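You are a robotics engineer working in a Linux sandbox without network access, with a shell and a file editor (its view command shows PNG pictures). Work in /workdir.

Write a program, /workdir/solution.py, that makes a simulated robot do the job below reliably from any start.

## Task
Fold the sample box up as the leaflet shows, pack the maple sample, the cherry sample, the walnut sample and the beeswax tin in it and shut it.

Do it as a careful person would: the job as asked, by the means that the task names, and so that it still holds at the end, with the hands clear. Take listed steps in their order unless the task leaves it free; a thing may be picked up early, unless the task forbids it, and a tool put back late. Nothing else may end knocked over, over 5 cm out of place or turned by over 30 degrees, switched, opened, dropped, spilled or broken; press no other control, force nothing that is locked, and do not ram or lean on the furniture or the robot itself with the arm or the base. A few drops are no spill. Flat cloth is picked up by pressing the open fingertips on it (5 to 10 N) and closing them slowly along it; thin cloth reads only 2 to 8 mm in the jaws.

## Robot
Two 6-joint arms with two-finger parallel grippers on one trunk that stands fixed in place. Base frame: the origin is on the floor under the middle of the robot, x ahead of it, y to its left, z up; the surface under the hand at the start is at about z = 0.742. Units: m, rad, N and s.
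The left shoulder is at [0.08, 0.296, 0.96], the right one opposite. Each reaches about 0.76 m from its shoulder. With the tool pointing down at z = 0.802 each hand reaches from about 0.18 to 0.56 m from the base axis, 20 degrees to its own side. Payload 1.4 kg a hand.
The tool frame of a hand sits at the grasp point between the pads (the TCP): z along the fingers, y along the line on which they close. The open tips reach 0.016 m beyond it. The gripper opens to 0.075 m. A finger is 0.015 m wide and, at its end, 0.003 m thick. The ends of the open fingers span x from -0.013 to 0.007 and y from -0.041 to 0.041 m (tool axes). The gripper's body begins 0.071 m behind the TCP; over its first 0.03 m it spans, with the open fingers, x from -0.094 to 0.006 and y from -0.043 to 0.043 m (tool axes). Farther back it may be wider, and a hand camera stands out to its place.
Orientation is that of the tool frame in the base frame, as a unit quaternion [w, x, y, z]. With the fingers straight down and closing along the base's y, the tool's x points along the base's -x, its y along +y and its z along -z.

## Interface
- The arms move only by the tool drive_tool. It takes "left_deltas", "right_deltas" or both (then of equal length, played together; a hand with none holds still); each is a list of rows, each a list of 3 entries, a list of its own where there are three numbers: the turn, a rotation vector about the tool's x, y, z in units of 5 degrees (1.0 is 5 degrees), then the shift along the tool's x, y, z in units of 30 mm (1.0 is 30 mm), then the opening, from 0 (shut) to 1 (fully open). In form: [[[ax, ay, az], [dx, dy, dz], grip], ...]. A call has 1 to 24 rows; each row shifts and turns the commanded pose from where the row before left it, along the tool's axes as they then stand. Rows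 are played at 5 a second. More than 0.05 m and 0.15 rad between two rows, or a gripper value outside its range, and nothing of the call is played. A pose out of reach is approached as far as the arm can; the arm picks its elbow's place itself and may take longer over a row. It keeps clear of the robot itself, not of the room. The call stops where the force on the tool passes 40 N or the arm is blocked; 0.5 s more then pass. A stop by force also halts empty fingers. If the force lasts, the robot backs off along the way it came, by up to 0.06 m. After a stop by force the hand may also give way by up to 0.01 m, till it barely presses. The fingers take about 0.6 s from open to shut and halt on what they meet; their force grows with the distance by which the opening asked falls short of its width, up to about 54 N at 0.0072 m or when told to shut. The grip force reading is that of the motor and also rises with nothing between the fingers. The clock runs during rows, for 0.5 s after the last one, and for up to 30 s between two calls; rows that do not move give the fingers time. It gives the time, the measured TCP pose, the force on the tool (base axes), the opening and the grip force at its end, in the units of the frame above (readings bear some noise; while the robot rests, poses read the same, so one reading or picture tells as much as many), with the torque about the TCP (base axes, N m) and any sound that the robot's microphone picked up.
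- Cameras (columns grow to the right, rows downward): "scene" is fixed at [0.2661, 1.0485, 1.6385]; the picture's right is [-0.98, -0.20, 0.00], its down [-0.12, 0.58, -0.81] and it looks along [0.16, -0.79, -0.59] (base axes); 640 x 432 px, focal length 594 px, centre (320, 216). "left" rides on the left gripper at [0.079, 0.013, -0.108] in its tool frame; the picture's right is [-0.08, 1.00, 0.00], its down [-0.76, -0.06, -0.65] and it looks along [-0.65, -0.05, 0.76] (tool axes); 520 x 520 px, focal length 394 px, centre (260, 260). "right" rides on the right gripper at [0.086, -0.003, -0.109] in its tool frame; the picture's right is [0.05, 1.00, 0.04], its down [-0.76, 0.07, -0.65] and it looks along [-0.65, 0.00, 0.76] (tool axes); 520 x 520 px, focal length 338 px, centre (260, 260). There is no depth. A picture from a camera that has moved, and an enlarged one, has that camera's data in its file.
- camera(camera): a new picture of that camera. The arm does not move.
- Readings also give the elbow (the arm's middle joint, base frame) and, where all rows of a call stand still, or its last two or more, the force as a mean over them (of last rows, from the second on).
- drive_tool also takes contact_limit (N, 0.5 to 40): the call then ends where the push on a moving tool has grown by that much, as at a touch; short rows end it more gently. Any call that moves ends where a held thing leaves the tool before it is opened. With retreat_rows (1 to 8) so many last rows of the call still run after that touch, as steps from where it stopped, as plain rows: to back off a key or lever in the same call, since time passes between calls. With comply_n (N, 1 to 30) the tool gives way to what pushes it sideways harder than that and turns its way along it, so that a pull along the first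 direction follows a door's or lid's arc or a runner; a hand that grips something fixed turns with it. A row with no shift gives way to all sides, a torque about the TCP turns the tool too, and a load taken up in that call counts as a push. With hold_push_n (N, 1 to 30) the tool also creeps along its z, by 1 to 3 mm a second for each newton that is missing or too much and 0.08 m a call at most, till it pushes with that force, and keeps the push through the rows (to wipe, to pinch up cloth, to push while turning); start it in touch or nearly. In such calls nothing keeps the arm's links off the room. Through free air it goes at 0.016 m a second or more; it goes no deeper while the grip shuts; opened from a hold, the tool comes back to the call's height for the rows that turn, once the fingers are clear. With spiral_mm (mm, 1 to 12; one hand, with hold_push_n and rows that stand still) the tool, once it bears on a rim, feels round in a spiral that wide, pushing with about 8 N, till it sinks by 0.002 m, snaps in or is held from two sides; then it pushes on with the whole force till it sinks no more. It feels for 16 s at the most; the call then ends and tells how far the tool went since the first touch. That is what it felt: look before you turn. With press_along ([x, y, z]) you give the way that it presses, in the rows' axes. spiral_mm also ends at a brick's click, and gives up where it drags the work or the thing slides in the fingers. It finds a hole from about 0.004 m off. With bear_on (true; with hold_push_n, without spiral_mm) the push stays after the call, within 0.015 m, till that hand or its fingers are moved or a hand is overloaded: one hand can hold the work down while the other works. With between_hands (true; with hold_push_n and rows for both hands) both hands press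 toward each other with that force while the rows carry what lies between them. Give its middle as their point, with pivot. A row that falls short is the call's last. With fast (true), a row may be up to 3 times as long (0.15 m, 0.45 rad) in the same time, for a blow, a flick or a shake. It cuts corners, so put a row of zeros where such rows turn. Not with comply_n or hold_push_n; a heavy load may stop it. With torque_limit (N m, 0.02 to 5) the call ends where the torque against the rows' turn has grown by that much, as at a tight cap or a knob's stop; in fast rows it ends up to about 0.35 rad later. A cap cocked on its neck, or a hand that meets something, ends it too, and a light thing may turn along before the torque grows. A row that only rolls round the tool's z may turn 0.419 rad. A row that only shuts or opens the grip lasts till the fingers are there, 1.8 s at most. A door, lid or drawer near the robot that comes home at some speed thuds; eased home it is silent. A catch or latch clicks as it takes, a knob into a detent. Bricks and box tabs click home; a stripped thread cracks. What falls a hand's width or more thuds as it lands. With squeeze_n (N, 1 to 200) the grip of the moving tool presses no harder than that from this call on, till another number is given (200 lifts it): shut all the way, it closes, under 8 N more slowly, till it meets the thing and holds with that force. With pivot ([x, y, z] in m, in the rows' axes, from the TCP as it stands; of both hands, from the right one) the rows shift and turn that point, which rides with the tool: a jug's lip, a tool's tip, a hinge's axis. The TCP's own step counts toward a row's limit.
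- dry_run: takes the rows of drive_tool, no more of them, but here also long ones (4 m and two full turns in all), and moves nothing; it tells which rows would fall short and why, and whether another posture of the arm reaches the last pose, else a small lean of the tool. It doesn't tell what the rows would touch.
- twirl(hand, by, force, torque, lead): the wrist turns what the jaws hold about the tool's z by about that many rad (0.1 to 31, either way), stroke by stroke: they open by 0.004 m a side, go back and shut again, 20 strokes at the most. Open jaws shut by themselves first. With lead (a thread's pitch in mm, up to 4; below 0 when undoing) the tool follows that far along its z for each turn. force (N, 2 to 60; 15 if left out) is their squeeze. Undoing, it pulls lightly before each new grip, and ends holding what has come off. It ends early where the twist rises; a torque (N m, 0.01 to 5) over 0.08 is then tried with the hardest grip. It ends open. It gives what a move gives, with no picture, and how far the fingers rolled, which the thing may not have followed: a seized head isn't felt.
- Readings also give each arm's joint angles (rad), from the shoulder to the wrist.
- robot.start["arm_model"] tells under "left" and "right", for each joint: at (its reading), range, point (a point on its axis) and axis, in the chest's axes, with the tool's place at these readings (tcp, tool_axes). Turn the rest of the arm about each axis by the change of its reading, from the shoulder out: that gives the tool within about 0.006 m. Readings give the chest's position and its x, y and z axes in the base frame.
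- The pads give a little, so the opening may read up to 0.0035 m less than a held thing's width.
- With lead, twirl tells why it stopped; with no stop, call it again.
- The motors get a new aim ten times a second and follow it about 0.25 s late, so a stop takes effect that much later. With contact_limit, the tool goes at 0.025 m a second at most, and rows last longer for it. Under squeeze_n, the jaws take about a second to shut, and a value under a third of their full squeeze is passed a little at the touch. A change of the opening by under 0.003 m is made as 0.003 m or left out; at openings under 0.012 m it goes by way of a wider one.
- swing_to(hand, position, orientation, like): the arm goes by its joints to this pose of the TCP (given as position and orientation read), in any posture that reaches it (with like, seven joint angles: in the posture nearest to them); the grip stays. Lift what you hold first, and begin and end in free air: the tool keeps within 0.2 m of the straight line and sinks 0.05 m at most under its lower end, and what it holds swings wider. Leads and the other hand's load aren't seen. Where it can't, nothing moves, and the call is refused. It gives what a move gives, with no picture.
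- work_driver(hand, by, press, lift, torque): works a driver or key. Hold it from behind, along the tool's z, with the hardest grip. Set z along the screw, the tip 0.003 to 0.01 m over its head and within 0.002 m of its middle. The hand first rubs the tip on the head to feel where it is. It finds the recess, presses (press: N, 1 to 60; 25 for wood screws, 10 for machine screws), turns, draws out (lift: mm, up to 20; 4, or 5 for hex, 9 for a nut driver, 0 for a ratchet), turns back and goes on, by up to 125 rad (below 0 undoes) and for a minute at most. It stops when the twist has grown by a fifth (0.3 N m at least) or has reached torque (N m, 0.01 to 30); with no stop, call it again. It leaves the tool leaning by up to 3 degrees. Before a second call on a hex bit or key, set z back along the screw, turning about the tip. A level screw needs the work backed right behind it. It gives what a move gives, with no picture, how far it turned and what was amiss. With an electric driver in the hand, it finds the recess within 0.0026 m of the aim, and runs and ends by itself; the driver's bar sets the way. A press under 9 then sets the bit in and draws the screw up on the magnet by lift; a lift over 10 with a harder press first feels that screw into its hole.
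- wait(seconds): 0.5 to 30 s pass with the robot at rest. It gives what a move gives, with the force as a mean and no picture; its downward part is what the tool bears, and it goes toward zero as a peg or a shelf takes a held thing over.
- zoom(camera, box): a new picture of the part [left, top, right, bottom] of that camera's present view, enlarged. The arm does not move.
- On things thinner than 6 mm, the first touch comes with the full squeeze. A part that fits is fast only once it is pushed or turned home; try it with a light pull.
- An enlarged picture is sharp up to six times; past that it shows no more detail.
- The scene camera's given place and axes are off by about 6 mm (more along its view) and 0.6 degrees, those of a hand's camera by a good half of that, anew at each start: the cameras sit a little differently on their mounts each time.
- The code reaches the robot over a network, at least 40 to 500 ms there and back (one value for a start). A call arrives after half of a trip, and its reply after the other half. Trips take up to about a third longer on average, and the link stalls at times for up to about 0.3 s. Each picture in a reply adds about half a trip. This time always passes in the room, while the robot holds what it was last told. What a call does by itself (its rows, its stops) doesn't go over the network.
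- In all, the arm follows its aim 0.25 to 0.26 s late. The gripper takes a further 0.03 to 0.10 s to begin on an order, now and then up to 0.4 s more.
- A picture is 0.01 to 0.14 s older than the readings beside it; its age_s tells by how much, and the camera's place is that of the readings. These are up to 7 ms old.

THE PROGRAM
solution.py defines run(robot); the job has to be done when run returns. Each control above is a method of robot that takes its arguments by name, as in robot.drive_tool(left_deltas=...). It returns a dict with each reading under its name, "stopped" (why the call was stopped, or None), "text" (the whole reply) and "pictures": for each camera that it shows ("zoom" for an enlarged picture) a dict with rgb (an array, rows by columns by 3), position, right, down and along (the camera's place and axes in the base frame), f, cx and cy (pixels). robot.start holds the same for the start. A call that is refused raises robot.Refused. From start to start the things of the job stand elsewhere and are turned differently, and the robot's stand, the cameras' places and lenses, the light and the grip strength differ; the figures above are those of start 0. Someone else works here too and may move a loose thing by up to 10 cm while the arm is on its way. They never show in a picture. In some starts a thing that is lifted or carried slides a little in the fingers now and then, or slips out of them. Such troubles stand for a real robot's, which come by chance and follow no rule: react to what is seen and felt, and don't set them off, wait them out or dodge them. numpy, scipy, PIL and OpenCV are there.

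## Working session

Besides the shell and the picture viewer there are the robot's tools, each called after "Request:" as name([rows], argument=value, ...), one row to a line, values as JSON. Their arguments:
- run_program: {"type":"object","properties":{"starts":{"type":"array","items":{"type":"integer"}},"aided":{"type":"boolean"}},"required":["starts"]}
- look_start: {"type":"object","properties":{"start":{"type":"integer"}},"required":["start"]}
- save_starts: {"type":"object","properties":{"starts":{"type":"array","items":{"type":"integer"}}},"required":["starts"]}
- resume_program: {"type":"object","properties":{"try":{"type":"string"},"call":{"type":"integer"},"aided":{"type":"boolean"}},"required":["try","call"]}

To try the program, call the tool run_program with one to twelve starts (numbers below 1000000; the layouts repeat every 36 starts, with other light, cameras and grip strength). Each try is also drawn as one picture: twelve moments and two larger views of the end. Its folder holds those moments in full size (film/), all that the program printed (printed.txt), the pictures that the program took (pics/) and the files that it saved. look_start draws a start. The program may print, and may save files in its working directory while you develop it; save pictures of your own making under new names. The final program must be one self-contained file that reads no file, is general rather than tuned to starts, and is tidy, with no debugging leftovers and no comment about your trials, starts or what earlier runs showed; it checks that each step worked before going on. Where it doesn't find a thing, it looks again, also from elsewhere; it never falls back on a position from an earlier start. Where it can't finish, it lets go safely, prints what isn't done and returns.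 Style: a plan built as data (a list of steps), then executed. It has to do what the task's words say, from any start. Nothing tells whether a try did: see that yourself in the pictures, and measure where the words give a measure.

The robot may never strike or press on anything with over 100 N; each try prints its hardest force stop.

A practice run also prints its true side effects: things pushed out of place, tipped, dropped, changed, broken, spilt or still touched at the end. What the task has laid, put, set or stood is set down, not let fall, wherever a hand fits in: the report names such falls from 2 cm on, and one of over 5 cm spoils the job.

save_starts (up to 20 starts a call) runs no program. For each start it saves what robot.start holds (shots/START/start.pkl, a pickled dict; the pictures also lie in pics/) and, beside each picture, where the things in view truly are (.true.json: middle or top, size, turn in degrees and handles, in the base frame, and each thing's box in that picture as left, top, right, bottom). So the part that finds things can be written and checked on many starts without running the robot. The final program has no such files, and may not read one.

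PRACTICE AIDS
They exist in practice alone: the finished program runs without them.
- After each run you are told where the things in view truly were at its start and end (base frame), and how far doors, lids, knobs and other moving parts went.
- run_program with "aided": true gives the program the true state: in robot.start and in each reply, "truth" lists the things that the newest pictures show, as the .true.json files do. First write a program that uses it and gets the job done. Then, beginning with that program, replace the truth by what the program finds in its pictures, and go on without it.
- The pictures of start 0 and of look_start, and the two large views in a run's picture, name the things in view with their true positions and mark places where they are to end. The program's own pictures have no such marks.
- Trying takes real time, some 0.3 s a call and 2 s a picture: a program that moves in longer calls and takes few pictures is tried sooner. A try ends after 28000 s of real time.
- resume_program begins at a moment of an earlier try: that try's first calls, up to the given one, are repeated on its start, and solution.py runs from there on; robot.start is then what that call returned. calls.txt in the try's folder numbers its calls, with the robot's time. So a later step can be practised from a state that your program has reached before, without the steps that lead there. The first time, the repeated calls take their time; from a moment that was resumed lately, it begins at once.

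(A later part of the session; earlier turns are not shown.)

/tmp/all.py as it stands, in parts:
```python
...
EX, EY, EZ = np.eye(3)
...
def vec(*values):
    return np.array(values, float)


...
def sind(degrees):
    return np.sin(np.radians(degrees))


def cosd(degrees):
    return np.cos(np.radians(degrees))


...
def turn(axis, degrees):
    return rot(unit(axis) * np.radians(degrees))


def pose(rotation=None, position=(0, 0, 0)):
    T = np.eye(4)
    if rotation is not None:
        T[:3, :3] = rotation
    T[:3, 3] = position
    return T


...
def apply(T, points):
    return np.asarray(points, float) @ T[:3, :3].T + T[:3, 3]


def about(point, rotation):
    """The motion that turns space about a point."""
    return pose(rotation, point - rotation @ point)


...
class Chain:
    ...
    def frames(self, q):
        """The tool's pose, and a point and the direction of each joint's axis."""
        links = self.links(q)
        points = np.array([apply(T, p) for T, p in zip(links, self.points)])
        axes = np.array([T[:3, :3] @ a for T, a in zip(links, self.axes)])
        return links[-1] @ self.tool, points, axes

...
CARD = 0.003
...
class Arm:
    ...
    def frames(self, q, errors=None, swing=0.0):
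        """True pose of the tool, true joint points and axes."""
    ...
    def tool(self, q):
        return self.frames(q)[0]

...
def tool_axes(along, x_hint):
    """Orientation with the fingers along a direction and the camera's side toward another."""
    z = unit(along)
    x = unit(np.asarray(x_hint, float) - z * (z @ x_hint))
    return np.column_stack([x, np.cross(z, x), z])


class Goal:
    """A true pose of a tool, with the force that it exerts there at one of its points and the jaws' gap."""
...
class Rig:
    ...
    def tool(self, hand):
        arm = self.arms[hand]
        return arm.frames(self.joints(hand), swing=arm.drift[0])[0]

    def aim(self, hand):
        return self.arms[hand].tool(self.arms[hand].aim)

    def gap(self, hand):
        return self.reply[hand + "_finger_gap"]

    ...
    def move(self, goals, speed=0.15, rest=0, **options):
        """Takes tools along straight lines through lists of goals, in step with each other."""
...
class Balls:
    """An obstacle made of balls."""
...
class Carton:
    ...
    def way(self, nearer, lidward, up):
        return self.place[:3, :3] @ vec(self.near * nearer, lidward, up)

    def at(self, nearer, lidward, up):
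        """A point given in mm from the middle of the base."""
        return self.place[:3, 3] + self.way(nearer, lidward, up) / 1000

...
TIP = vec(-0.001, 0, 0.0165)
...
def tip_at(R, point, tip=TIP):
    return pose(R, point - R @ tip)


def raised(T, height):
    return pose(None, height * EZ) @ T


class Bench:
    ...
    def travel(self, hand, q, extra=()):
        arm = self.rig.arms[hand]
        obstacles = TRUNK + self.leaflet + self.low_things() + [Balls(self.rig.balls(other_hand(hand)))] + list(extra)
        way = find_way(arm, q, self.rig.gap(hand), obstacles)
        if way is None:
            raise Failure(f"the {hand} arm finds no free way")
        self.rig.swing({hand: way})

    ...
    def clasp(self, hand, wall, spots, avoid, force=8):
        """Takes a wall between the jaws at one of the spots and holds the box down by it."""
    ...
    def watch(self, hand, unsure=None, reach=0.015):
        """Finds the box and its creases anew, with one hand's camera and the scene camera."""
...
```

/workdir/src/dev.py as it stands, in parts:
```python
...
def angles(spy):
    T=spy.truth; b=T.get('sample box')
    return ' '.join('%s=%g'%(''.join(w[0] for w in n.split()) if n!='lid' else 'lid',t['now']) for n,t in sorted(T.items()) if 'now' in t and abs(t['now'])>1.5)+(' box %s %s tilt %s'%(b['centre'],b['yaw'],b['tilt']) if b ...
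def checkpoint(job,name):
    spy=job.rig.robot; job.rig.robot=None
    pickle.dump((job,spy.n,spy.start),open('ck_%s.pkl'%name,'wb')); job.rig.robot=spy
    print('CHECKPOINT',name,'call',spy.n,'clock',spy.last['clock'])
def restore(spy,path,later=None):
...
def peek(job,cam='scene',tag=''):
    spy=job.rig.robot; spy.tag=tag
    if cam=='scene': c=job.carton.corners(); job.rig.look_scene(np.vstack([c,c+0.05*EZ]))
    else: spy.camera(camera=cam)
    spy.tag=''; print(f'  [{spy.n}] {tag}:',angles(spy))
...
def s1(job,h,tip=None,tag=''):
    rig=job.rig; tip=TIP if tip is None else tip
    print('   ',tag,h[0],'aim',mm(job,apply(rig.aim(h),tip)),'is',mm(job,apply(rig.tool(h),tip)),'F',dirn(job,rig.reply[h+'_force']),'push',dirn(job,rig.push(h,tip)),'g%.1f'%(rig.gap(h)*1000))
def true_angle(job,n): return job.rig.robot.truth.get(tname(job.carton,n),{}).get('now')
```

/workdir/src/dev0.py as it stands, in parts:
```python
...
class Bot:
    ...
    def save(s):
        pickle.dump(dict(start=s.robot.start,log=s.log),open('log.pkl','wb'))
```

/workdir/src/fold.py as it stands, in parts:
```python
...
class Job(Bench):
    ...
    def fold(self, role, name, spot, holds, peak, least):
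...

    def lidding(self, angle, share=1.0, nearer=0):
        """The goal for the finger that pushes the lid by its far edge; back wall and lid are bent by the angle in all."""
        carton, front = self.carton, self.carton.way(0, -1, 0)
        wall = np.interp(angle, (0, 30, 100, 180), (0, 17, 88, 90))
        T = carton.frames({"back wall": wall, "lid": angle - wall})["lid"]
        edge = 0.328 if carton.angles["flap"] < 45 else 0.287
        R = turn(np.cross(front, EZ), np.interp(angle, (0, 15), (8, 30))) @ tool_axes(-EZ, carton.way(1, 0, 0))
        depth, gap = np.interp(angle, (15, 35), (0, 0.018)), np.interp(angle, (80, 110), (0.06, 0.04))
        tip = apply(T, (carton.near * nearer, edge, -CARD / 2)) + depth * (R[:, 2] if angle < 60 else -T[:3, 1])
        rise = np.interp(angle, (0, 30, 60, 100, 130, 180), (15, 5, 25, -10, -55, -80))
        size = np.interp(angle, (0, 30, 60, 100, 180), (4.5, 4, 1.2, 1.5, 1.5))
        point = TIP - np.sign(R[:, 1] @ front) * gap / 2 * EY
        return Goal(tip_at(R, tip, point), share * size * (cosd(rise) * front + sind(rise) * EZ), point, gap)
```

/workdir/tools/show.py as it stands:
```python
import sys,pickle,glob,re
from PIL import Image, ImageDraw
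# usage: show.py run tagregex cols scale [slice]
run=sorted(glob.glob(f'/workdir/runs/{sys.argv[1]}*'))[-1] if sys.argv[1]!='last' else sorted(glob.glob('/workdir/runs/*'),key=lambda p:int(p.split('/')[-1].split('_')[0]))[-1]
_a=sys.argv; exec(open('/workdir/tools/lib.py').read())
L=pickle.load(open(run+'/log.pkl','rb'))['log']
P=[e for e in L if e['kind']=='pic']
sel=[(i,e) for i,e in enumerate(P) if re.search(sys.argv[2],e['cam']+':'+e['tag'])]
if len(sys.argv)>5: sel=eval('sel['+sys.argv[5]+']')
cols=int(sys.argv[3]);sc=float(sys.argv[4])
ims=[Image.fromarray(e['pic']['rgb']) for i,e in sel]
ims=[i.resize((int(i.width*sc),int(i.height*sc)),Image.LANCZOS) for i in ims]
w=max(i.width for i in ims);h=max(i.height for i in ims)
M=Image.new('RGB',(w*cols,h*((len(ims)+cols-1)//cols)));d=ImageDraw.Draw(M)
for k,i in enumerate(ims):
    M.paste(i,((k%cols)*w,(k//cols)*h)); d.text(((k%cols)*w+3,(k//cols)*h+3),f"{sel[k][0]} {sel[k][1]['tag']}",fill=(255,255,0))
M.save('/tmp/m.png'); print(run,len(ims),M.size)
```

```bash
cd /workdir && ./out 60; python3 tools/show.py last 'up|rest' 4 0.6
```

```text
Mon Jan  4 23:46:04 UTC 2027
/workdir/runs/067_start12
   choose left cost 54 room 0.15 z [ -0.   64.3 -76.6] q [ 33.  14. 129.  18.  54. -54.] min q3 129
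  [519] watch  fit 433/625 moved [-3.  1.] -0.8 err [6. 1. 0.] tilt 0
     r aim [ 45.  287.4  -1.6] is [ 44.3 285.2  -1.6] F [-1.4  4.6  1.1] push [-0.4 -3.3 -2.3] g60.7
    15 r aim [ 45.  281.8  46. ] is [ 45.3 277.7  47.3] F [-0.7  1.7 -1.9] push [-0.4 -3.5 -0.4] g60.5
       7.8 7.7
    30 r aim [ 45.  258.4  79. ] is [ 44.1 264.4  81.1] F [-3.5  8.5 -2.1] push [-0.5 -6.2 -3.4] g60.7
       10.4 17.9
    45 r aim [ 45.  226.2 119.7] is [ 44.2 231.5 120.9] F [ 1.2  2.4 -1.1] push [-0.5 -4.6 -1.9] g60.5
       7.7 41.1
  [524] up: bw=7.7 fw=89.4 llw=99.3 ls=89.5 lid=41.2 lf=99.3 rbe=87.5 rlw=99.6 rs=90.2 wt=90 box [0.382, 0.0, 0.736] 176.0 tilt 0
  [525] up: bw=7.7 fw=89.4 iw=89.1 llw=99.3 lid=41.3 lf=99.3 rbe=87.5 rlw=99.6 rs=90.2 wt=90 box [0.382, 0.0, 0.736] 176.0 tilt 0
    60 r aim [ 45.  185.7 154.9] is [ 42.6 186.5 154.4] F [ 1.2  1.1 -1.2] push [-0.2 -1.2  0.1] g60.3
       -0.4 12.3
    75 r aim [ 45.  141.8 176.7] is [ 42.5 138.8 180.1] F [ 1.9  1.6 -0.4] push [-0.2 -0.9 -1.9] g60.3
       -0.3 12.3
    90 r aim [ 45.   94.1 186.1] is [ 41.8  88.7 188.4] F [ 2.6  2.  -1.4] push [-0.4 -0.4 -0.8] g54.3
       -0.2 12.3
  [529] up: fw=89.4 iw=89.2 lbe=80.6 ls=89.5 lid=12.3 rbe=87.5 rlw=99.6 rs=90.2 wt=90 box [0.382, 0.0, 0.736] 176.0 tilt 0
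  [530] up: fw=89.4 iw=89.2 lbe=80.6 llw=99.3 ls=89.5 lid=12.3 rbe=87.5 rlw=99.6 rs=90.2 wt=90 box [0.382, 0.0, 0.736] 176.0 tilt 0
    105 r aim [ 45.   48.8 183.5] is [ 40.9  45.2 184.1] F [ 2.   1.2 -0.5] push [-0.1 -0.5 -1. ] g42.2
       -0.1 12.3
    120 r aim [ 45.   15.6 170.1] is [ 43.   14.2 170.2] F [ 1.5  2.  -0.2] push [-0.2 -0.7 -1.7] g39.4
       -0.1 12.3
    135 r aim [ 45.  -13.2 148.7] is [ 43.3 -12.  146.9] F [ 3.9  4.5 -0.7] push [-0.1 -0.8 -1.2] g39.4
       -0.1 12.3
  [534] up: fw=89.4 iw=89.2 lbe=80.6 llw=99.3 ls=89.5 lid=12.3 rbe=87.5 rlw=99.6 rs=90.2 wt=90 box [0.382, 0.0, 0.736] 176.0 tilt 0
  [535] up: fw=89.4 iw=89.2 lbe=80.6 llw=99.3 ls=89.5 lid=12.3 rbe=87.5 rlw=99.6 rs=90.2 wt=90 box [0.382, 0.0, 0.736] 176.0 tilt 0
CHECKPOINT lifted call 535 clock 1443.6
    150 r aim [ 45.  -35.6 120.7] is [ 43.2 -34.2 119.2] F [ 0.8  1.2 -0.7] push [-0.1 -0.7 -1.7] g39.4
  [539] up: fw=89.4 iw=89.1 lbe=80.5 llw=99.3 ls=89.5 lid=13.1 rbe=87.4 rlw=99.6 rs=90.2 wt=90.1 box [0.381, 0.009, 0.736] 174.0 tilt 0
    165 r aim [ 45.  -49.9  87.9] is [ 44.1 -47.4  85.5] F [-0.5 -0.1  1.2] push [ 0.  -0.3 -1.3] g39.4
  [541] up: fw=89.4 iw=89.1 lbe=80.5 llw=99.3 ls=89.5 lid=13.1 rbe=87.4 rlw=99.6 rs=90.2 wt=90.1 box [0.381, 0.009, 0.736] 174.0 tilt 0
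    180 r aim [ 45.  -55.3  52.6] is [ 44.6 -51.5  48.3] F [4.5 5.6 2.6] push [-0.2 -0.5 -1. ] g39.4
  [543] up: fw=89.4 iw=89.1 lbe=80.5 llw=99.3 ls=89.5 lid=13.1 rbe=87.4 rlw=99.6 rs=90.2 wt=90.1 box [0.381, 0.009, 0.736] 174.0 tilt 0
  [545] up: fw=89.4 iw=89.1 lbe=80.5 llw=99.3 ls=89.5 lid=13.1 rbe=87.4 rlw=99.6 rs=90.2 wt=90.1 box [0.381, 0.009, 0.736] 174.0 tilt 0
  [547] up: fw=89.4 iw=89.1 lbe=80.5 llw=99.3 ls=89.5 lid=13.1 rbe=87.4 rlw=99.6 rs=90.2 wt=90.1 box [0.381, 0.009, 0.736] 174.0 tilt 0
/workdir/runs/067_start12 11 (1536, 936)
```

View /tmp/m.png

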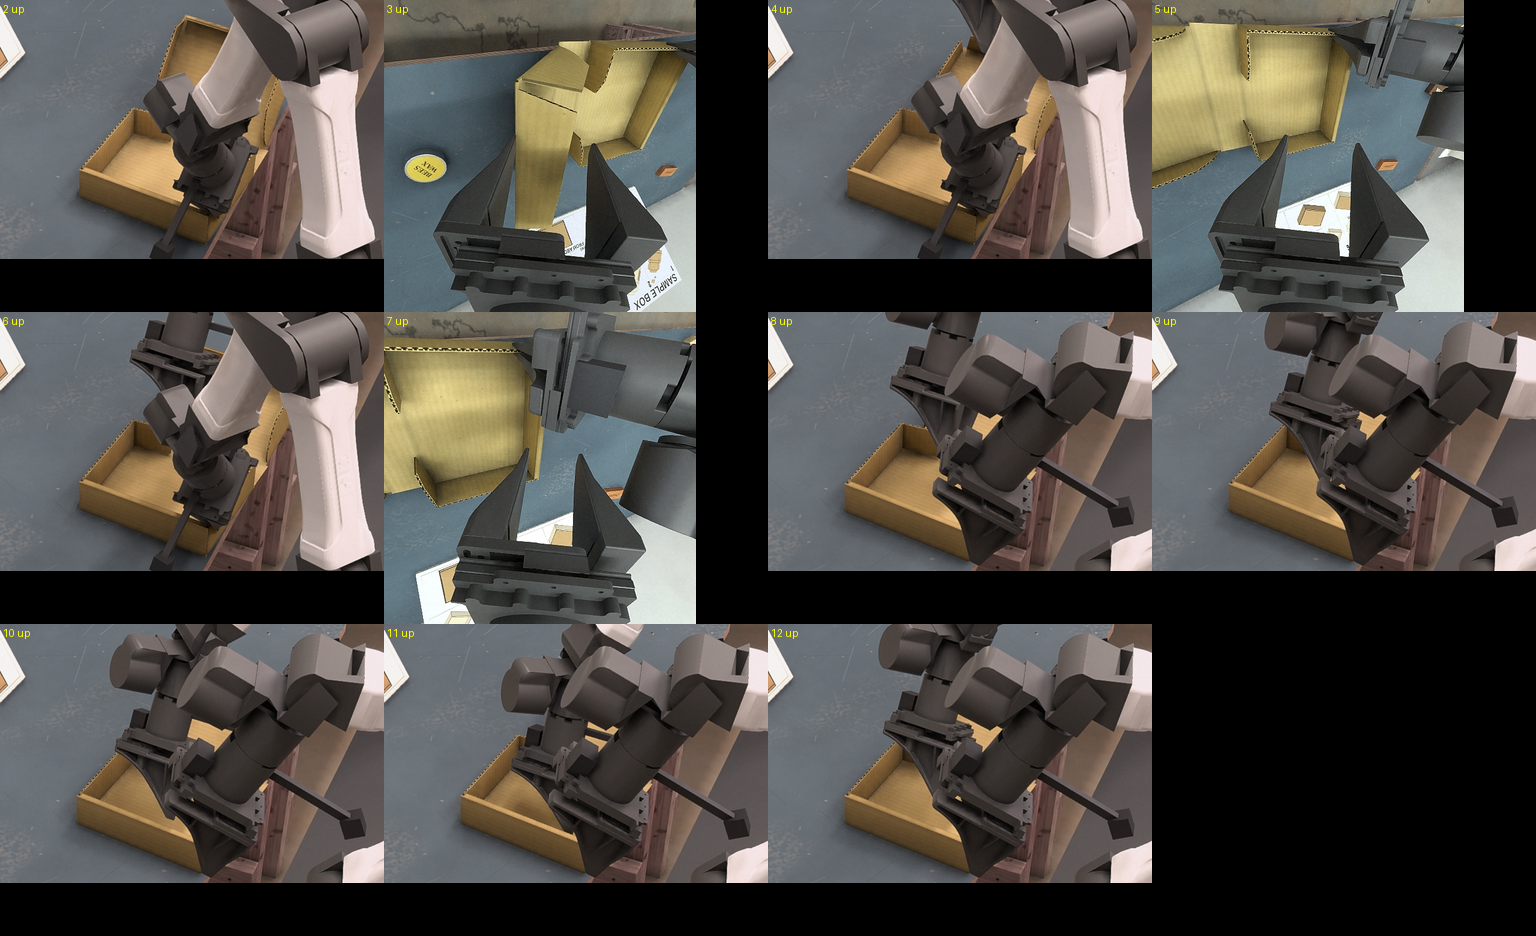

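```bash
cd /workdir && python3 - <<'E'
s=open('src/fold.py').read()
s=s.replace("wall = np.interp(angle, (0, 30, 100, 180), (0, 17, 88, 90))","wall = np.interp(angle, (13, 45, 120, 180), (0, 15, 88, 90))")
s=s.replace("np.interp(angle, (0, 15), (8, 30))","30").replace("np.interp(angle, (15, 35), (0, 0.018))","0.022")
s=s.replace("(15, 5, 25, -10, -55, -80)","(30, 30, 30, -10, -50, -80)").replace("(4.5, 4, 1.2, 1.5, 1.5)","(1, 1.2, 1.2, 1.3, 1.5)")
open('src/fold.py','w').write(s)
E
cat > exp/a5.py <<'E'
def main(spy):
    job=restore(spy,'067/lifted'); c=job.carton; rig=job.rig; h='right'
    L=lambda a,s=1.0: job.lidding(a,s,0.0)
    P=lambda: TIP+np.sign(L(0).pose[:3,1]@c.way(0,1,0))*rig.gap(h)/2*EY
    back=pose(None,c.way(0.04,0.01,0))
    T=back@L(13).pose
    rig.move({h:[Goal(raised(T,0.12),opening=0.06),Goal(T@pose(None,-0.04*EZ))]}); rig.move({h:[Goal(T)]},speed=0.04); s1(job,h,P())
    L=lambda a,s=1.0: job.lidding(a,s,0.04)
    for a in range(30,136,15):
        rig.move({h:[L(a-10),L(a-5),L(a)]},speed=0.03); s1(job,h,P(),str(a)); print('      ',true_angle(job,'back wall'),true_angle(job,'lid'))
        if a in (45,90,135): peek(job,'scene','up'); peek(job,h,'up')
    checkpoint(job,'lifted')
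    rig.move({h:[L(140),L(145)]},speed=0.03)
    T=rig.tool('left'); rig.move({'left':[Goal(T,opening=0.02),Goal(T,rows=3),Goal(T@pose(None,-0.08*EZ))]},squeeze_n=200); job.clasping.clear()
    job.travel('left',vec(-0.9,-0.7,2.2,1.2,1.57,0))
    for a in (155,165,172,180):
        rig.move({h:[L(a-4),L(a)]},speed=0.03); s1(job,h,P(),str(a)); peek(job,'scene','up')
    rig.move({h:[L(180,8)]},speed=0.03,rest=3); peek(job,'scene','up')
    rig.move({h:[L(180,0),Goal(raised(L(180).pose,0.03))]},speed=0.03,rest=3); peek(job,'scene','up')
E
./mk a5 d
```

```text
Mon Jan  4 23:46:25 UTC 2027

DRY OK
```

Request:
resume_program(try="067_start12", call=535, aided=true)

```text
start 12: the program ran to its end; ended at 1504 s after 31 calls; force stops 0; side effects: none; picture: runs/068_start12/film.png
truly, at the start (base frame, m): sample box middle [0.47, 0.077, 0.736], turned -169.0 degrees; maple sample middle [0.347, 0.424, 0.743], turned 20.0 degrees; sample box inside top [0.47, 0.075, 0.737], turned -169.0 degrees; cherry sample middle [0.718, 0.369, 0.743], turned -112.0 degrees; walnut sample middle [0.46, 0.465, 0.743], turned 63.0 degrees; beeswax tin middle [0.41, -0.308, 0.743], turned -160.0 degrees; sample box right front ear middle [0.33, 0.159, 0.736], turned to -0.0 degrees (shut 90.0, open 0.0); sample box right back ear middle [0.37, -0.051, 0.736], turned to 0.0 degrees (shut 90.0, open 0.0); sample box right side middle [0.35, 0.054, 0.736], turned to 0.0 degrees (shut 90.0, open 0.0); sample box inner wall middle [0.439, 0.238, 0.736], turned to -0.0 degrees (shut 90.0, open 0.0); sample box wall top middle [0.444, 0.21, 0.736], turned to -0.0 degrees (shut 90.0, open 0.0); sample box front wall middle [0.45, 0.182, 0.736], turned to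 -0.0 degrees (shut 90.0, open 0.0); sample box right lid wing middle [0.4, -0.153, 0.736], turned to 0.0 degrees (shut 90.0, open 0.0); sample box back wall middle [0.49, -0.029, 0.736], turned to -0.0 degrees (shut 90.0, open 0.0); sample box lid middle [0.509, -0.129, 0.736], turned to 0.0 degrees (shut 90.0, open 0.0); sample box left front ear middle [0.57, 0.205, 0.736], turned to -0.0 degrees (shut 90.0, open 0.0)
truly, at the end (base frame, m): sample box middle [0.375, 0.013, 0.736], turned 174.0 degrees; maple sample middle [0.347, 0.424, 0.743], turned 20.0 degrees; sample box inside top [0.375, 0.012, 0.737], turned 174.0 degrees; cherry sample middle [0.718, 0.369, 0.743], turned -112.0 degrees; walnut sample middle [0.46, 0.465, 0.743], turned 63.0 degrees; sample box wall top middle [0.383, 0.091, 0.787], turned to 90.1 degrees (shut 90.0, open 0.0); sample box inner wall middle [0.383, 0.088, 0.762], turned to 89.1 degrees (shut 90.0, open 0.0); sample box front wall middle [0.384, 0.095, 0.761], turned to 89.4 degrees (shut 90.0, open 0.0); sample box right side middle [0.279, 0.024, 0.761], turned to 90.2 degrees (shut 90.0, open 0.0); sample box right back ear middle [0.299, -0.058, 0.761], turned to 87.4 degrees (shut 90.0, open 0.0); sample box left side middle [0.471, 0.003, 0.761], turned to 89.5 degrees (shut 90.0, open 0.0); sample box left back ear middle [0.434, -0.077, 0.762], turned to 80.6 degrees (shut 90.0, open 0.0); sample box back wall middle [0.363, -0.093, 0.737], turned to 1.7 degrees (shut 90.0, open 0.0); sample box lid middle [0.352, -0.189, 0.765], turned to 19.7 degrees (shut 90.0, open 0.0); sample box lid flap middle [0.346, -0.249, 0.811], turned to 98.9 degrees (shut 90.0, open 0.0)
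truly, parts that move: sample box right front ear turns from 90 (shut) to 0 (open) degrees: -0 at the start, -0 to -0 on the way, -0 at the end; sample box right back ear turns from 90 (shut) to 0 (open) degrees: 0 at the start, 0 to 87.5 on the way, 87.4 at the end; sample box right side turns from 90 (shut) to 0 (open) degrees: 0 at the start, 0 to 90.2 on the way, 90.2 at the end; sample box inner wall turns from 90 (shut) to 0 (open) degrees: -0 at the start, -0 to 89.2 on the way, 89.1 at the end; sample box wall top turns from 90 (shut) to 0 (open) degrees: -0 at the start, -0 to 91.5 on the way, 90.1 at the end; sample box front wall turns from 90 (shut) to 0 (open) degrees: -0 at the start, -0 to 90.5 on the way, 89.4 at the end; sample box right lid wing turns from 90 (shut) to 0 (open) degrees: 0 at the start, 0 to 99.6 on the way, 99.6 at the end; sample box back wall turns from 90 (shut) to 0 (open) degrees: -0 at the start, -0.4 to 18.1 on the way, 1.7 at the end
 llw=99.3 ls=89.5 lid=19.7 lf=98.9 rbe=87.4 rs=90.2 wt=90.1 box [0.375, 0.013, 0.736] 174.0 tilt 0
```

```bash
cd /workdir && ./out 60 | sed 's/fw=[0-9.]* //; s/iw=[0-9.]* //; s/wt=[0-9.]* //'; python3 tools/show.py last 'up|rest' 4 0.6
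```

```text
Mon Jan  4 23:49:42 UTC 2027
/workdir/runs/068_start12
     r aim [ 40.  282.3  14.3] is [ 39.8 282.8  11.9] F [1.8 0.5 1.3] push [-0.4  0.5  1.2] g59.8
    30 r aim [ 40.  255.6  63.9] is [ 40.1 254.2  64.9] F [ 0.7  1.5 -2.4] push [-0.5 -0.8 -0.3] g60.1
       3.1 28.0
    45 r aim [ 40.  230.1 102.3] is [ 39.7 229.1 102.7] F [-0.3  0.9 -0.9] push [-0.5 -0.7 -0.1] g60.1
       8.3 38.3
  [540] up: bw=8.3 lbe=80.6 llw=99.3 lid=38.3 lf=99 rbe=87.5 rlw=99.6 rs=90.2 box [0.382, 0.0, 0.736] 176.0 tilt 0
  [541] up: bw=8.3 llw=99.3 lid=38.3 lf=99 rbe=87.5 rlw=99.6 rs=90.2 box [0.382, 0.0, 0.736] 176.0 tilt 0
    60 r aim [ 40.  193.4 139.2] is [ 39.5 193.4 139.9] F [ 0.9  1.7 -1.8] push [-0.4 -1.1 -0.4] g60.1
       14.5 49.8
    75 r aim [ 40.  153.8 163.1] is [ 38.8 155.7 162.6] F [ 1.3  2.1 -1. ] push [-0.2 -1.5 -0.4] g60.1
       18.1 62.5
    90 r aim [ 40.  109.7 176. ] is [ 38.2 107.5 177.8] F [2.4 0.5 0.2] push [-0.1 -0.8 -1.3] g53.9
       0.8 18.6
  [545] up: lbe=80.6 ls=89.5 lid=18.6 rbe=87.5 rlw=99.6 rs=90.2 box [0.382, 0.0, 0.736] 176.0 tilt 0
  [546] up: lbe=80.6 ls=89.5 lid=18.6 lf=98.9 rbe=87.5 rlw=99.6 rs=90.2 box [0.382, 0.0, 0.736] 176.0 tilt 0
    105 r aim [ 40.   63.9 176.9] is [ 36.8  61.2 178.1] F [ 1.8  2.4 -1.9] push [-0.3 -0.8 -1.7] g44.9
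       0.8 18.6
    120 r aim [ 40.   17.9 166.7] is [ 38.1  17.3 167. ] F [ 2.1  1.6 -1.8] push [-0.  -0.7 -1.5] g38.9
       0.8 18.6
    135 r aim [ 40.  -10.3 146. ] is [ 38.3  -9.3 144.8] F [-0.3  0.9  0.3] push [-0.1 -0.9 -1.4] g38.9
       0.8 18.6
  [550] up: lbe=80.6 llw=99.3 ls=89.5 lid=18.6 rbe=87.5 rlw=99.6 rs=90.2 box [0.382, 0.0, 0.736] 176.0 tilt 0
  [551] up: lbe=80.6 llw=99.3 ls=89.5 lid=18.6 rbe=87.5 rlw=99.6 rs=90.2 box [0.382, 0.0, 0.736] 176.0 tilt 0
CHECKPOINT lifted call 551 clock 1474.9
    155 r aim [ 40.  -37.7 108.6] is [ 38.4 -35.2 107.3] F [1.4 1.5 1.2] push [-0.2 -1.1 -1.9] g38.9
  [556] up: bw=1.7 lbe=80.6 llw=99.3 ls=89.5 lid=19.7 lf=98.9 rbe=87.4 rs=90.2 box [0.375, 0.013, 0.736] 174.0 tilt 0
    165 r aim [ 40.  -46.1  87. ] is [ 37.9 -43.3  85.6] F [0.2 1.7 0.9] push [ 0.1 -0.8 -1.8] g38.9
  [558] up: bw=1.7 lbe=80.6 llw=99.3 ls=89.5 lid=19.7 lf=98.9 rbe=87.4 rs=90.2 box [0.375, 0.013, 0.736] 174.0 tilt 0
    172 r aim [ 40.  -49.7  71.2] is [ 40.4 -45.6  68.1] F [-2.1  0.2  1.1] push [-0.  -0.5 -1.3] g38.9
  [560] up: bw=1.7 lbe=80.6 llw=99.3 ls=89.5 lid=19.7 lf=98.9 rbe=87.4 rs=90.2 box [0.375, 0.013, 0.736] 174.0 tilt 0
    180 r aim [ 40.  -51.5  52.8] is [ 41.8 -46.4  49.5] F [1.7 2.  1.5] push [-0.2 -0.7 -1.4] g38.9
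  [562] up: bw=1.7 lbe=80.6 llw=99.3 ls=89.5 lid=19.7 lf=98.9 rbe=87.4 rs=90.2 box [0.375, 0.013, 0.736] 174.0 tilt 0
  [564] up: bw=1.7 lbe=80.6 llw=99.3 ls=89.5 lid=19.7 lf=98.9 rbe=87.4 rs=90.2 box [0.375, 0.013, 0.736] 174.0 tilt 0
  [566] up: bw=1.7 lbe=80.6 llw=99.3 ls=89.5 lid=19.7 lf=98.9 rbe=87.4 rs=90.2 box [0.375, 0.013, 0.736] 174.0 tilt 0
/workdir/runs/068_start12 12 (1536, 936)
```

View /tmp/m.png

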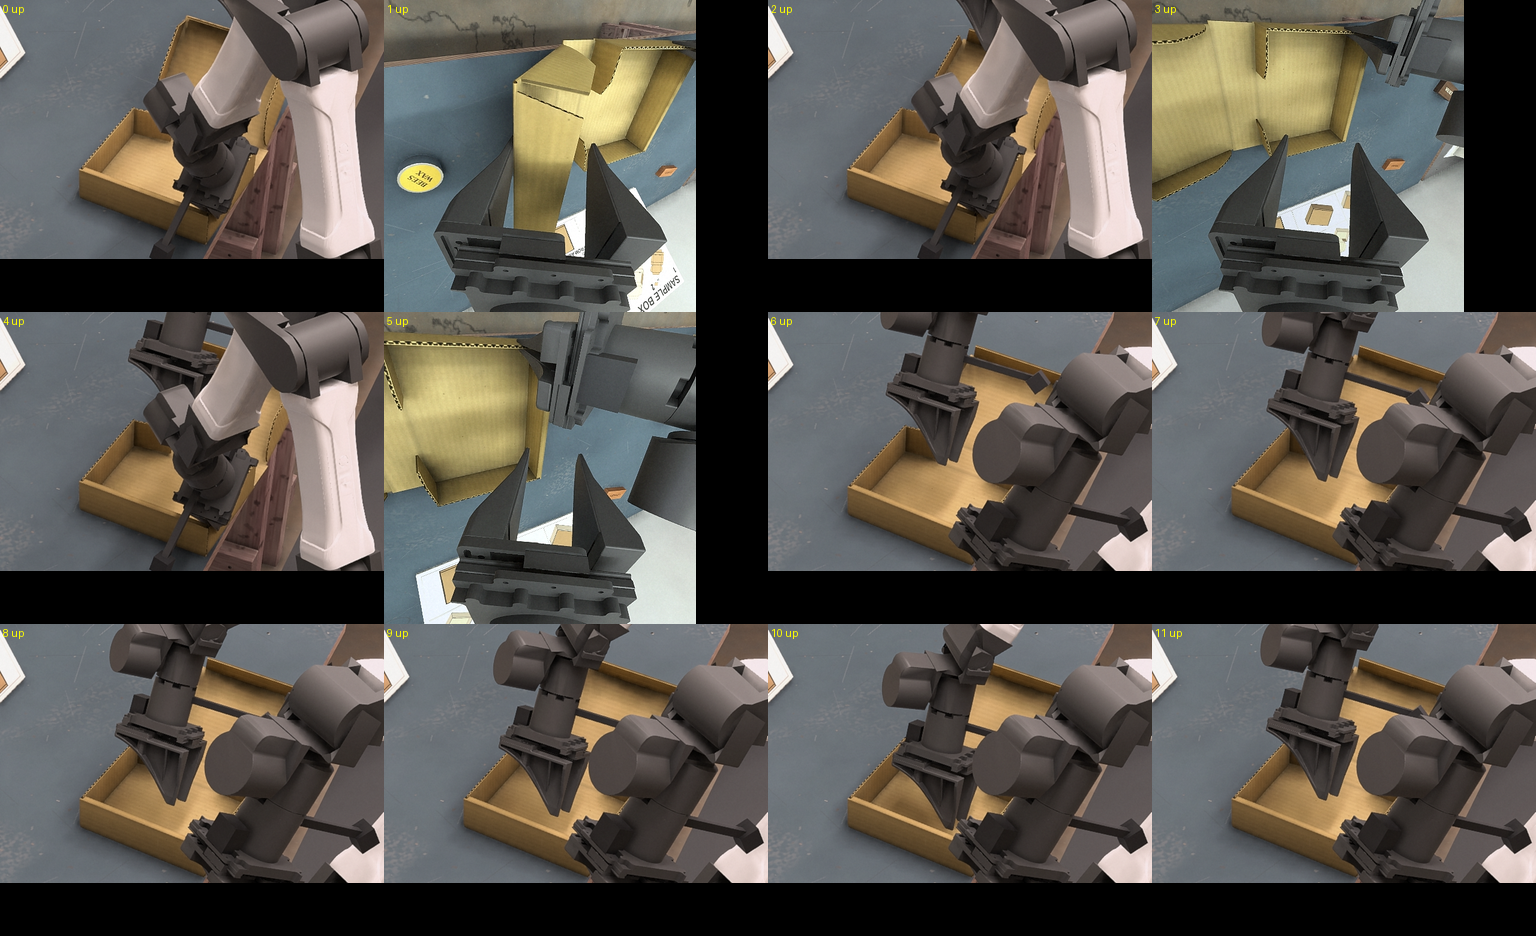

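```bash
cd /workdir && ls runs | head -3; ls runs/003_start2/pics | head -20; python3 - <<'E'
from PIL import Image
import glob
for f in sorted(glob.glob('/workdir/runs/00[3-5]*/pics/*zoom*.png'))[:12]: print(f, Image.open(f).size)
E
```

```text
003_start2
004_start2
005_start2
000_left.json
000_left.png
000_right.json
000_right.png
000_scene.json
000_scene.png
001_zoom.json
001_zoom.png
002_zoom.json
002_zoom.png
003_zoom.json
003_zoom.png
004_zoom.json
004_zoom.png
005_zoom.json
005_zoom.png
006_zoom.json
006_zoom.png
007_zoom.json
007_zoom.png
/workdir/runs/003_start2/pics/001_zoom.png (640, 432)
/workdir/runs/003_start2/pics/002_zoom.png (640, 432)
/workdir/runs/003_start2/pics/003_zoom.png (640, 432)
/workdir/runs/003_start2/pics/004_zoom.png (640, 432)
/workdir/runs/003_start2/pics/005_zoom.png (640, 432)
/workdir/runs/003_start2/pics/006_zoom.png (640, 432)
/workdir/runs/003_start2/pics/007_zoom.png (640, 432)
/workdir/runs/003_start2/pics/008_zoom.png (640, 432)
/workdir/runs/003_start2/pics/009_zoom.png (640, 432)
/workdir/runs/003_start2/pics/010_zoom.png (640, 432)
/workdir/runs/003_start2/pics/011_zoom.png (640, 432)
/workdir/runs/003_start2/pics/012_zoom.png (640, 432)
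```

```bash
cd /workdir && python3 - <<'E'
from PIL import Image
import glob
fs=sorted(glob.glob('/workdir/runs/003*/pics/*zoom*.png'))[:4]
M=Image.new('RGB',(1280,864))
for k,f in enumerate(fs): M.paste(Image.open(f),((k%2)*640,(k//2)*432))
M.save('/tmp/m.png')
E
```

```text
(no output)
```

View /tmp/m.png

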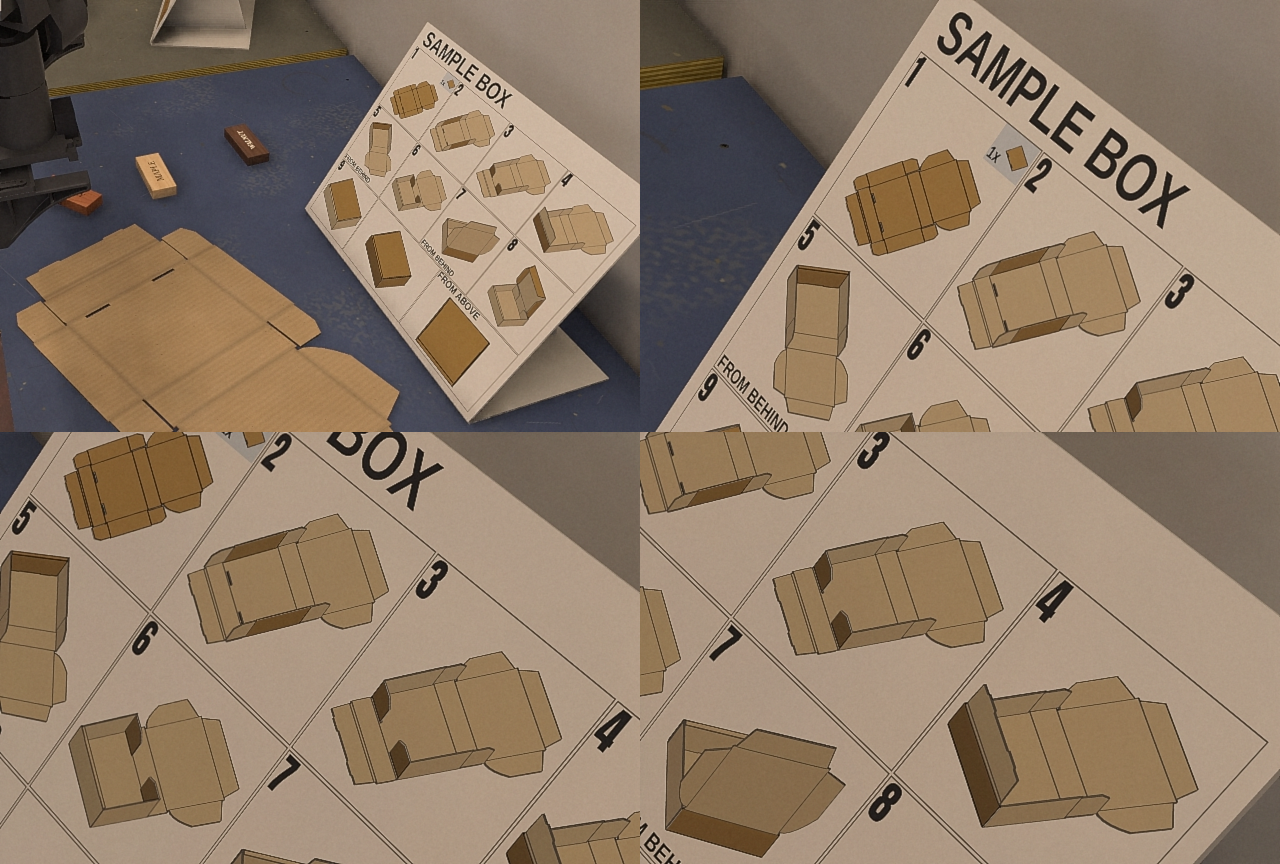

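```bash
cd /workdir
python3 - <<'E'
s=open('src/fold.py').read()
s=s[:s.index('    def lidding')]+'''    def lidding(self, wall, lid, depth, share=1.0, nearer=0):
        """The goal for the finger that holds back wall and lid at these angles, its tip that far past the lid's edge."""
        carton, front, angle = self.carton, self.carton.way(0, -1, 0), wall + lid
        T = carton.frames({"back wall": wall, "lid": lid})["lid"]
        edge = 0.328 if carton.angles["flap"] < 45 else 0.2855
        R = turn(np.cross(front, EZ), 30) @ tool_axes(-EZ, carton.way(1, 0, 0))
        gap = np.interp(angle, (90, 120), (0.066, 0.045))
        tip = apply(T, (carton.near * nearer, edge, -CARD / 2)) + depth / 1000 * (R[:, 2] if angle < 60 else -T[:3, 1])
        rise = np.interp(angle, (30, 60, 100, 130, 180), (45, 30, -10, -50, -80))
        point = TIP - np.sign(R[:, 1] @ front) * gap / 2 * EY
        return Goal(tip_at(R, tip, point), share * 1.2 * (cosd(rise) * front + sind(rise) * EZ), point, gap)
'''
open('src/fold.py','w').write(s)
E
cat > exp/a5.py <<'E'
def main(spy):
    job=restore(spy,'066/pre'); c=job.carton; rig=job.rig; h='right'
    L=lambda w,l,d,s=1.0: job.lidding(w,l,d,s,0.03)
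    P=lambda: TIP+np.sign(L(0,0,0).pose[:3,1]@c.way(0,1,0))*rig.gap(h)/2*EY
    def go(*stages,n=3):
        for a,b in zip(stages,stages[1:]):
            rig.move({h:[L(*v) for v in np.linspace(a,b,n+1)[1:]]},speed=0.04); s1(job,h,P(),str(b)); print('      ',true_angle(job,'back wall'),true_angle(job,'lid'),spy.truth.get('sample box',{}).get('tilt'))
    T=L(8,6,30).pose; away=pose(None,c.way(0,0.07,0.06))@T
    rig.move({h:[Goal(raised(rig.aim(h),0.04)),Goal(away,opening=0.066)]})
    H=rig.aim('left'); tilt=about(c.at(0,-83,0),turn(np.cross(c.way(0,1,0),EZ),14))
    rig.move({'left':[Goal(H),Goal(tilt@H,rows=5)]},rest=2); peek(job,'scene','up'); peek(job,h,'up')
    rig.move({h:[Goal(pose(None,c.way(0,0.04,0))@T),Goal(T)]},speed=0.06)
    rig.move({'left':[Goal(H,rows=6),Goal(H,-8*EZ,TIP)]},rest=2); peek(job,'scene','up')
    go((8,6,30),(20,12,27),(35,12,24),(50,12,22),(70,12,22),(90,14,22)); peek(job,'scene','up')
    go((90,14,22,1),(35,0,22,0),n=6); peek(job,'scene','up')
    checkpoint(job,'raised')
E
./mk a5 d
```

```text
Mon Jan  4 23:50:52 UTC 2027

DRY OK
```

Request:
resume_program(try="066_start12", call=514, aided=true)

```text
start 12: the program ran to its end; ended at 1434 s after 16 calls; force stops 0; side effects: sample box front is still touched; sample box inner is still touched; picture: runs/069_start12/film.png
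truly, at the start (base frame, m): sample box middle [0.47, 0.077, 0.736], turned -169.0 degrees; maple sample middle [0.347, 0.424, 0.743], turned 20.0 degrees; sample box inside top [0.47, 0.075, 0.737], turned -169.0 degrees; cherry sample middle [0.718, 0.369, 0.743], turned -112.0 degrees; walnut sample middle [0.46, 0.465, 0.743], turned 63.0 degrees; beeswax tin middle [0.41, -0.308, 0.743], turned -160.0 degrees; sample box right front ear middle [0.33, 0.159, 0.736], turned to -0.0 degrees (shut 90.0, open 0.0); sample box right back ear middle [0.37, -0.051, 0.736], turned to 0.0 degrees (shut 90.0, open 0.0); sample box right side middle [0.35, 0.054, 0.736], turned to 0.0 degrees (shut 90.0, open 0.0); sample box inner wall middle [0.439, 0.238, 0.736], turned to -0.0 degrees (shut 90.0, open 0.0); sample box wall top middle [0.444, 0.21, 0.736], turned to -0.0 degrees (shut 90.0, open 0.0); sample box front wall middle [0.45, 0.182, 0.736], turned to -0.0 degrees (shut 90.0, open 0.0); sample box right lid wing middle [0.4, -0.153, 0.736], turned to 0.0 degrees (shut 90.0, open 0.0); sample box back wall middle [0.49, -0.029, 0.736], turned to -0.0 degrees (shut 90.0, open 0.0); sample box lid middle [0.509, -0.129, 0.736], turned to 0.0 degrees (shut 90.0, open 0.0); sample box left front ear middle [0.57, 0.205, 0.736], turned to -0.0 degrees (shut 90.0, open 0.0)
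truly, at the end (base frame, m): sample box middle [0.392, 0.007, 0.736], turned 176.0 degrees; maple sample middle [0.347, 0.424, 0.743], turned 20.0 degrees; sample box inside top [0.392, 0.005, 0.737], turned 176.0 degrees; cherry sample middle [0.718, 0.369, 0.743], turned -112.0 degrees; walnut sample middle [0.46, 0.465, 0.743], turned 63.0 degrees; beeswax tin middle [0.409, -0.322, 0.743], turned -155.0 degrees; sample box wall top middle [0.397, 0.084, 0.787], turned to 90.5 degrees (shut 90.0, open 0.0); sample box inner wall middle [0.396, 0.081, 0.762], turned to 90.1 degrees (shut 90.0, open 0.0); sample box front wall middle [0.397, 0.088, 0.761], turned to 90.5 degrees (shut 90.0, open 0.0); sample box lid flap middle [0.378, -0.215, 0.875], turned to 99.6 degrees (shut 90.0, open 0.0); sample box lid middle [0.381, -0.176, 0.81], turned to 18.9 degrees (shut 90.0, open 0.0); sample box right lid wing middle [0.293, -0.16, 0.826], turned to 99.6 degrees (shut 90.0, open 0.0); sample box right side middle [0.295, 0.013, 0.761], turned to 89.5 degrees (shut 90.0, open 0.0); sample box left side middle [0.488, 0.001, 0.761], turned to 89.3 degrees (shut 90.0, open 0.0); sample box left lid wing middle [0.47, -0.171, 0.826], turned to 99.3 degrees (shut 90.0, open 0.0); sample box right back ear middle [0.319, -0.068, 0.762], turned to 87.8 degrees (shut 90.0, open 0.0)
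truly, parts that move: sample box right front ear turns from 90 (shut) to 0 (open) degrees: -0 at the start, -0 to -0 on the way, -0 at the end; sample box right back ear turns from 90 (shut) to 0 (open) degrees: 0 at the start, 0 to 87.8 on the way, 87.8 at the end; sample box right side turns from 90 (shut) to 0 (open) degrees: 0 at the start, 0 to 89.5 on the way, 89.5 at the end; sample box inner wall turns from 90 (shut) to 0 (open) degrees: -0 at the start, -0 to 90.1 on the way, 90.1 at the end; sample box wall top turns from 90 (shut) to 0 (open) degrees: -0 at the start, -0 to 91.5 on the way, 90.5 at the end; sample box front wall turns from 90 (shut) to 0 (open) degrees: -0 at the start, -0 to 90.5 on the way, 90.5 at the end; sample box right lid wing turns from 90 (shut) to 0 (open) degrees: 0 at the start, 0 to 99.6 on the way, 99.6 at the end; sample box back wall turns from 90 (shut) to 0 (open) degrees: -0 at the start, -0 to -0 on the way, -0 at the end
9.6 rs=89.5 wt=90.5 box [0.392, 0.007, 0.736] 176.0 tilt 0
CHECKPOINT raised call 530 clock 1432.8
```

```bash
cd /workdir && ./out 60 | sed 's/fw=[0-9.]* //; s/iw=[0-9.]* //; s/wt=[0-9.]* //'; python3 tools/show.py last 'up|rest' 3 0.6
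```

```text
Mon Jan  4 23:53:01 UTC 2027
/workdir/runs/069_start12
  [517] up: llw=99.3 ls=89.5 lf=99.3 rbe=87.5 rlw=99.6 rs=89.5 box [0.389, 0.007, 0.751] 176.0 tilt 11
  [518] up: lfe=89.6 ls=89.5 lf=99.3 rbe=87.5 rlw=99.6 rs=89.5 box [0.389, 0.007, 0.751] 176.0 tilt 11
  [521] up: lfe=90 llw=99.3 ls=89.5 lid=5 lf=99.6 rlw=99.6 rs=89.5 box [0.392, 0.007, 0.736] 177.0 tilt 0
    (20, 12, 27) r aim [ 30.  246.6  73.8] is [ 31.7 248.5  73.3] F [-2.   1.2 -3.6] push [-0.6 -1.1  0.2] g66.4
       None 12.8 0
    (35, 12, 24) r aim [ 30.  216.9 119.2] is [ 30.9 218.2 117.5] F [ 0.2  1.3 -2.9] push [-0.7 -0.9  0.7] g66.4
       None 25.0 0
    (50, 12, 22) r aim [ 30.  177.3 153.9] is [ 30.6 178.9 151.1] F [ 1.1  1.8 -3.2] push [-0.6 -0.8  0.9] g66.4
       None 38.2 0
    (70, 12, 22) r aim [ 30.  118.8 177.3] is [ 30.  120.6 177.7] F [ 4.   1.8 -0.1] push [-0.5 -1.6 -1.3] g66.4
       None 41.4 0
    (90, 14, 22) r aim [ 30.   51.4 178.4] is [ 27.4  51.  179.1] F [ 2.7  3.4 -0.2] push [-0.2 -1.2 -1.1] g56.5
       None 43.0 0
  [527] up: lfe=90 llw=99.3 ls=89.3 lid=43 lf=99.6 rlw=99.6 rs=89.5 box [0.392, 0.007, 0.736] 177.0 tilt 0
    (35, 0, 22, 0) r aim [ 30.  237.8  97.1] is [ 28.2 239.3  96.5] F [-0.1 -0.1  0.7] push [-0.3 -0.6 -1. ] g64.5
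       None 18.9 0
  [530] up: lfe=90 llw=99.3 ls=89.3 lid=18.9 lf=99.6 rlw=99.6 rs=89.5 box [0.392, 0.007, 0.736] 176.0 tilt 0
CHECKPOINT raised call 530 clock 1432.8
/workdir/runs/069_start12 5 (1152, 624)
```

View /tmp/m.png

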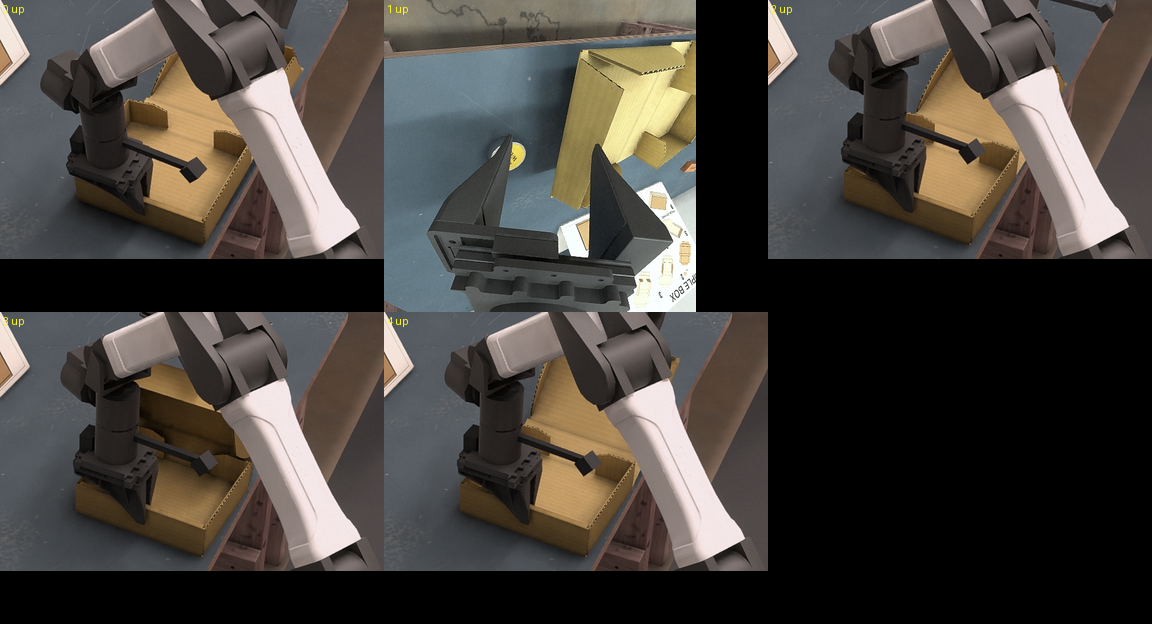

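```bash
cd /workdir && cat > exp/a5.py <<'E'
def main(spy):
    job=restore(spy,'069/raised'); c=job.carton; rig=job.rig; h='right'
    L=lambda w,l,d,s=1.0: job.lidding(w,l,d,s,0.0)
    P=lambda: TIP+np.sign(L(0,0,0).pose[:3,1]@c.way(0,1,0))*rig.gap(h)/2*EY
    def go(*stages,n=3,pic=False):
        for a,b in zip(stages,stages[1:]):
            rig.move({h:[L(*v) for v in np.linspace(a,b,n+1)[1:]]},speed=0.04); s1(job,h,P(),str(b)); print('      ',angles(spy))
            if pic: peek(job,'scene','up')
    c.angles['back wall']=28; c.angles['lid']=19
    rig.move({h:[Goal(pose(None,c.way(0,0.04,0.03))@rig.aim(h))]})
    job.watch(h,{'back wall':(10,50),'lid':(0,40)})
    job.clasp('left','near side',[(96.5,-35)],[Balls(np.array([[*c.at(0, 60, 150), 0.08]]))])
    job.watch(h); checkpoint(job,'clasped')
    w,l=c.angles['back wall'],c.angles['lid']
    rig.move({h:[Goal(pose(None,c.way(0,0.02,0))@L(w,l,30).pose),L(w,l,30,0)]},speed=0.06)
    go((w,l,30),(50,30,30),(70,36,30),(88,42,30),(90,52,30),pic=True); checkpoint(job,'half')
    T=rig.tool('left'); rig.move({'left':[Goal(T,opening=0.016),Goal(T,rows=3),Goal(T@pose(None,-0.08*EZ))]},squeeze_n=200); job.clasping.clear()
    job.travel('left',vec(-0.9,-0.7,2.2,1.2,1.57,0))
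    go((90,52,30),(90,65,30),(90,75,30),(90,82,30),(90,90,30),pic=True)
    rig.move({h:[L(90,90,30,8)]},speed=0.03,rest=3); peek(job,'scene','up')
    rig.move({h:[L(90,90,30,0),Goal(raised(L(90,90,30).pose,0.03))]},speed=0.03,rest=3); peek(job,'scene','up')
E
./mk a5 d
```

```text
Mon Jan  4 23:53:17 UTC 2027
   choose left cost 58 room 0.05 z [ -0.   64.3 -76.6] q [ 34.  15. 129.  17.  55. -54.] min q3 129
DRY OK
```

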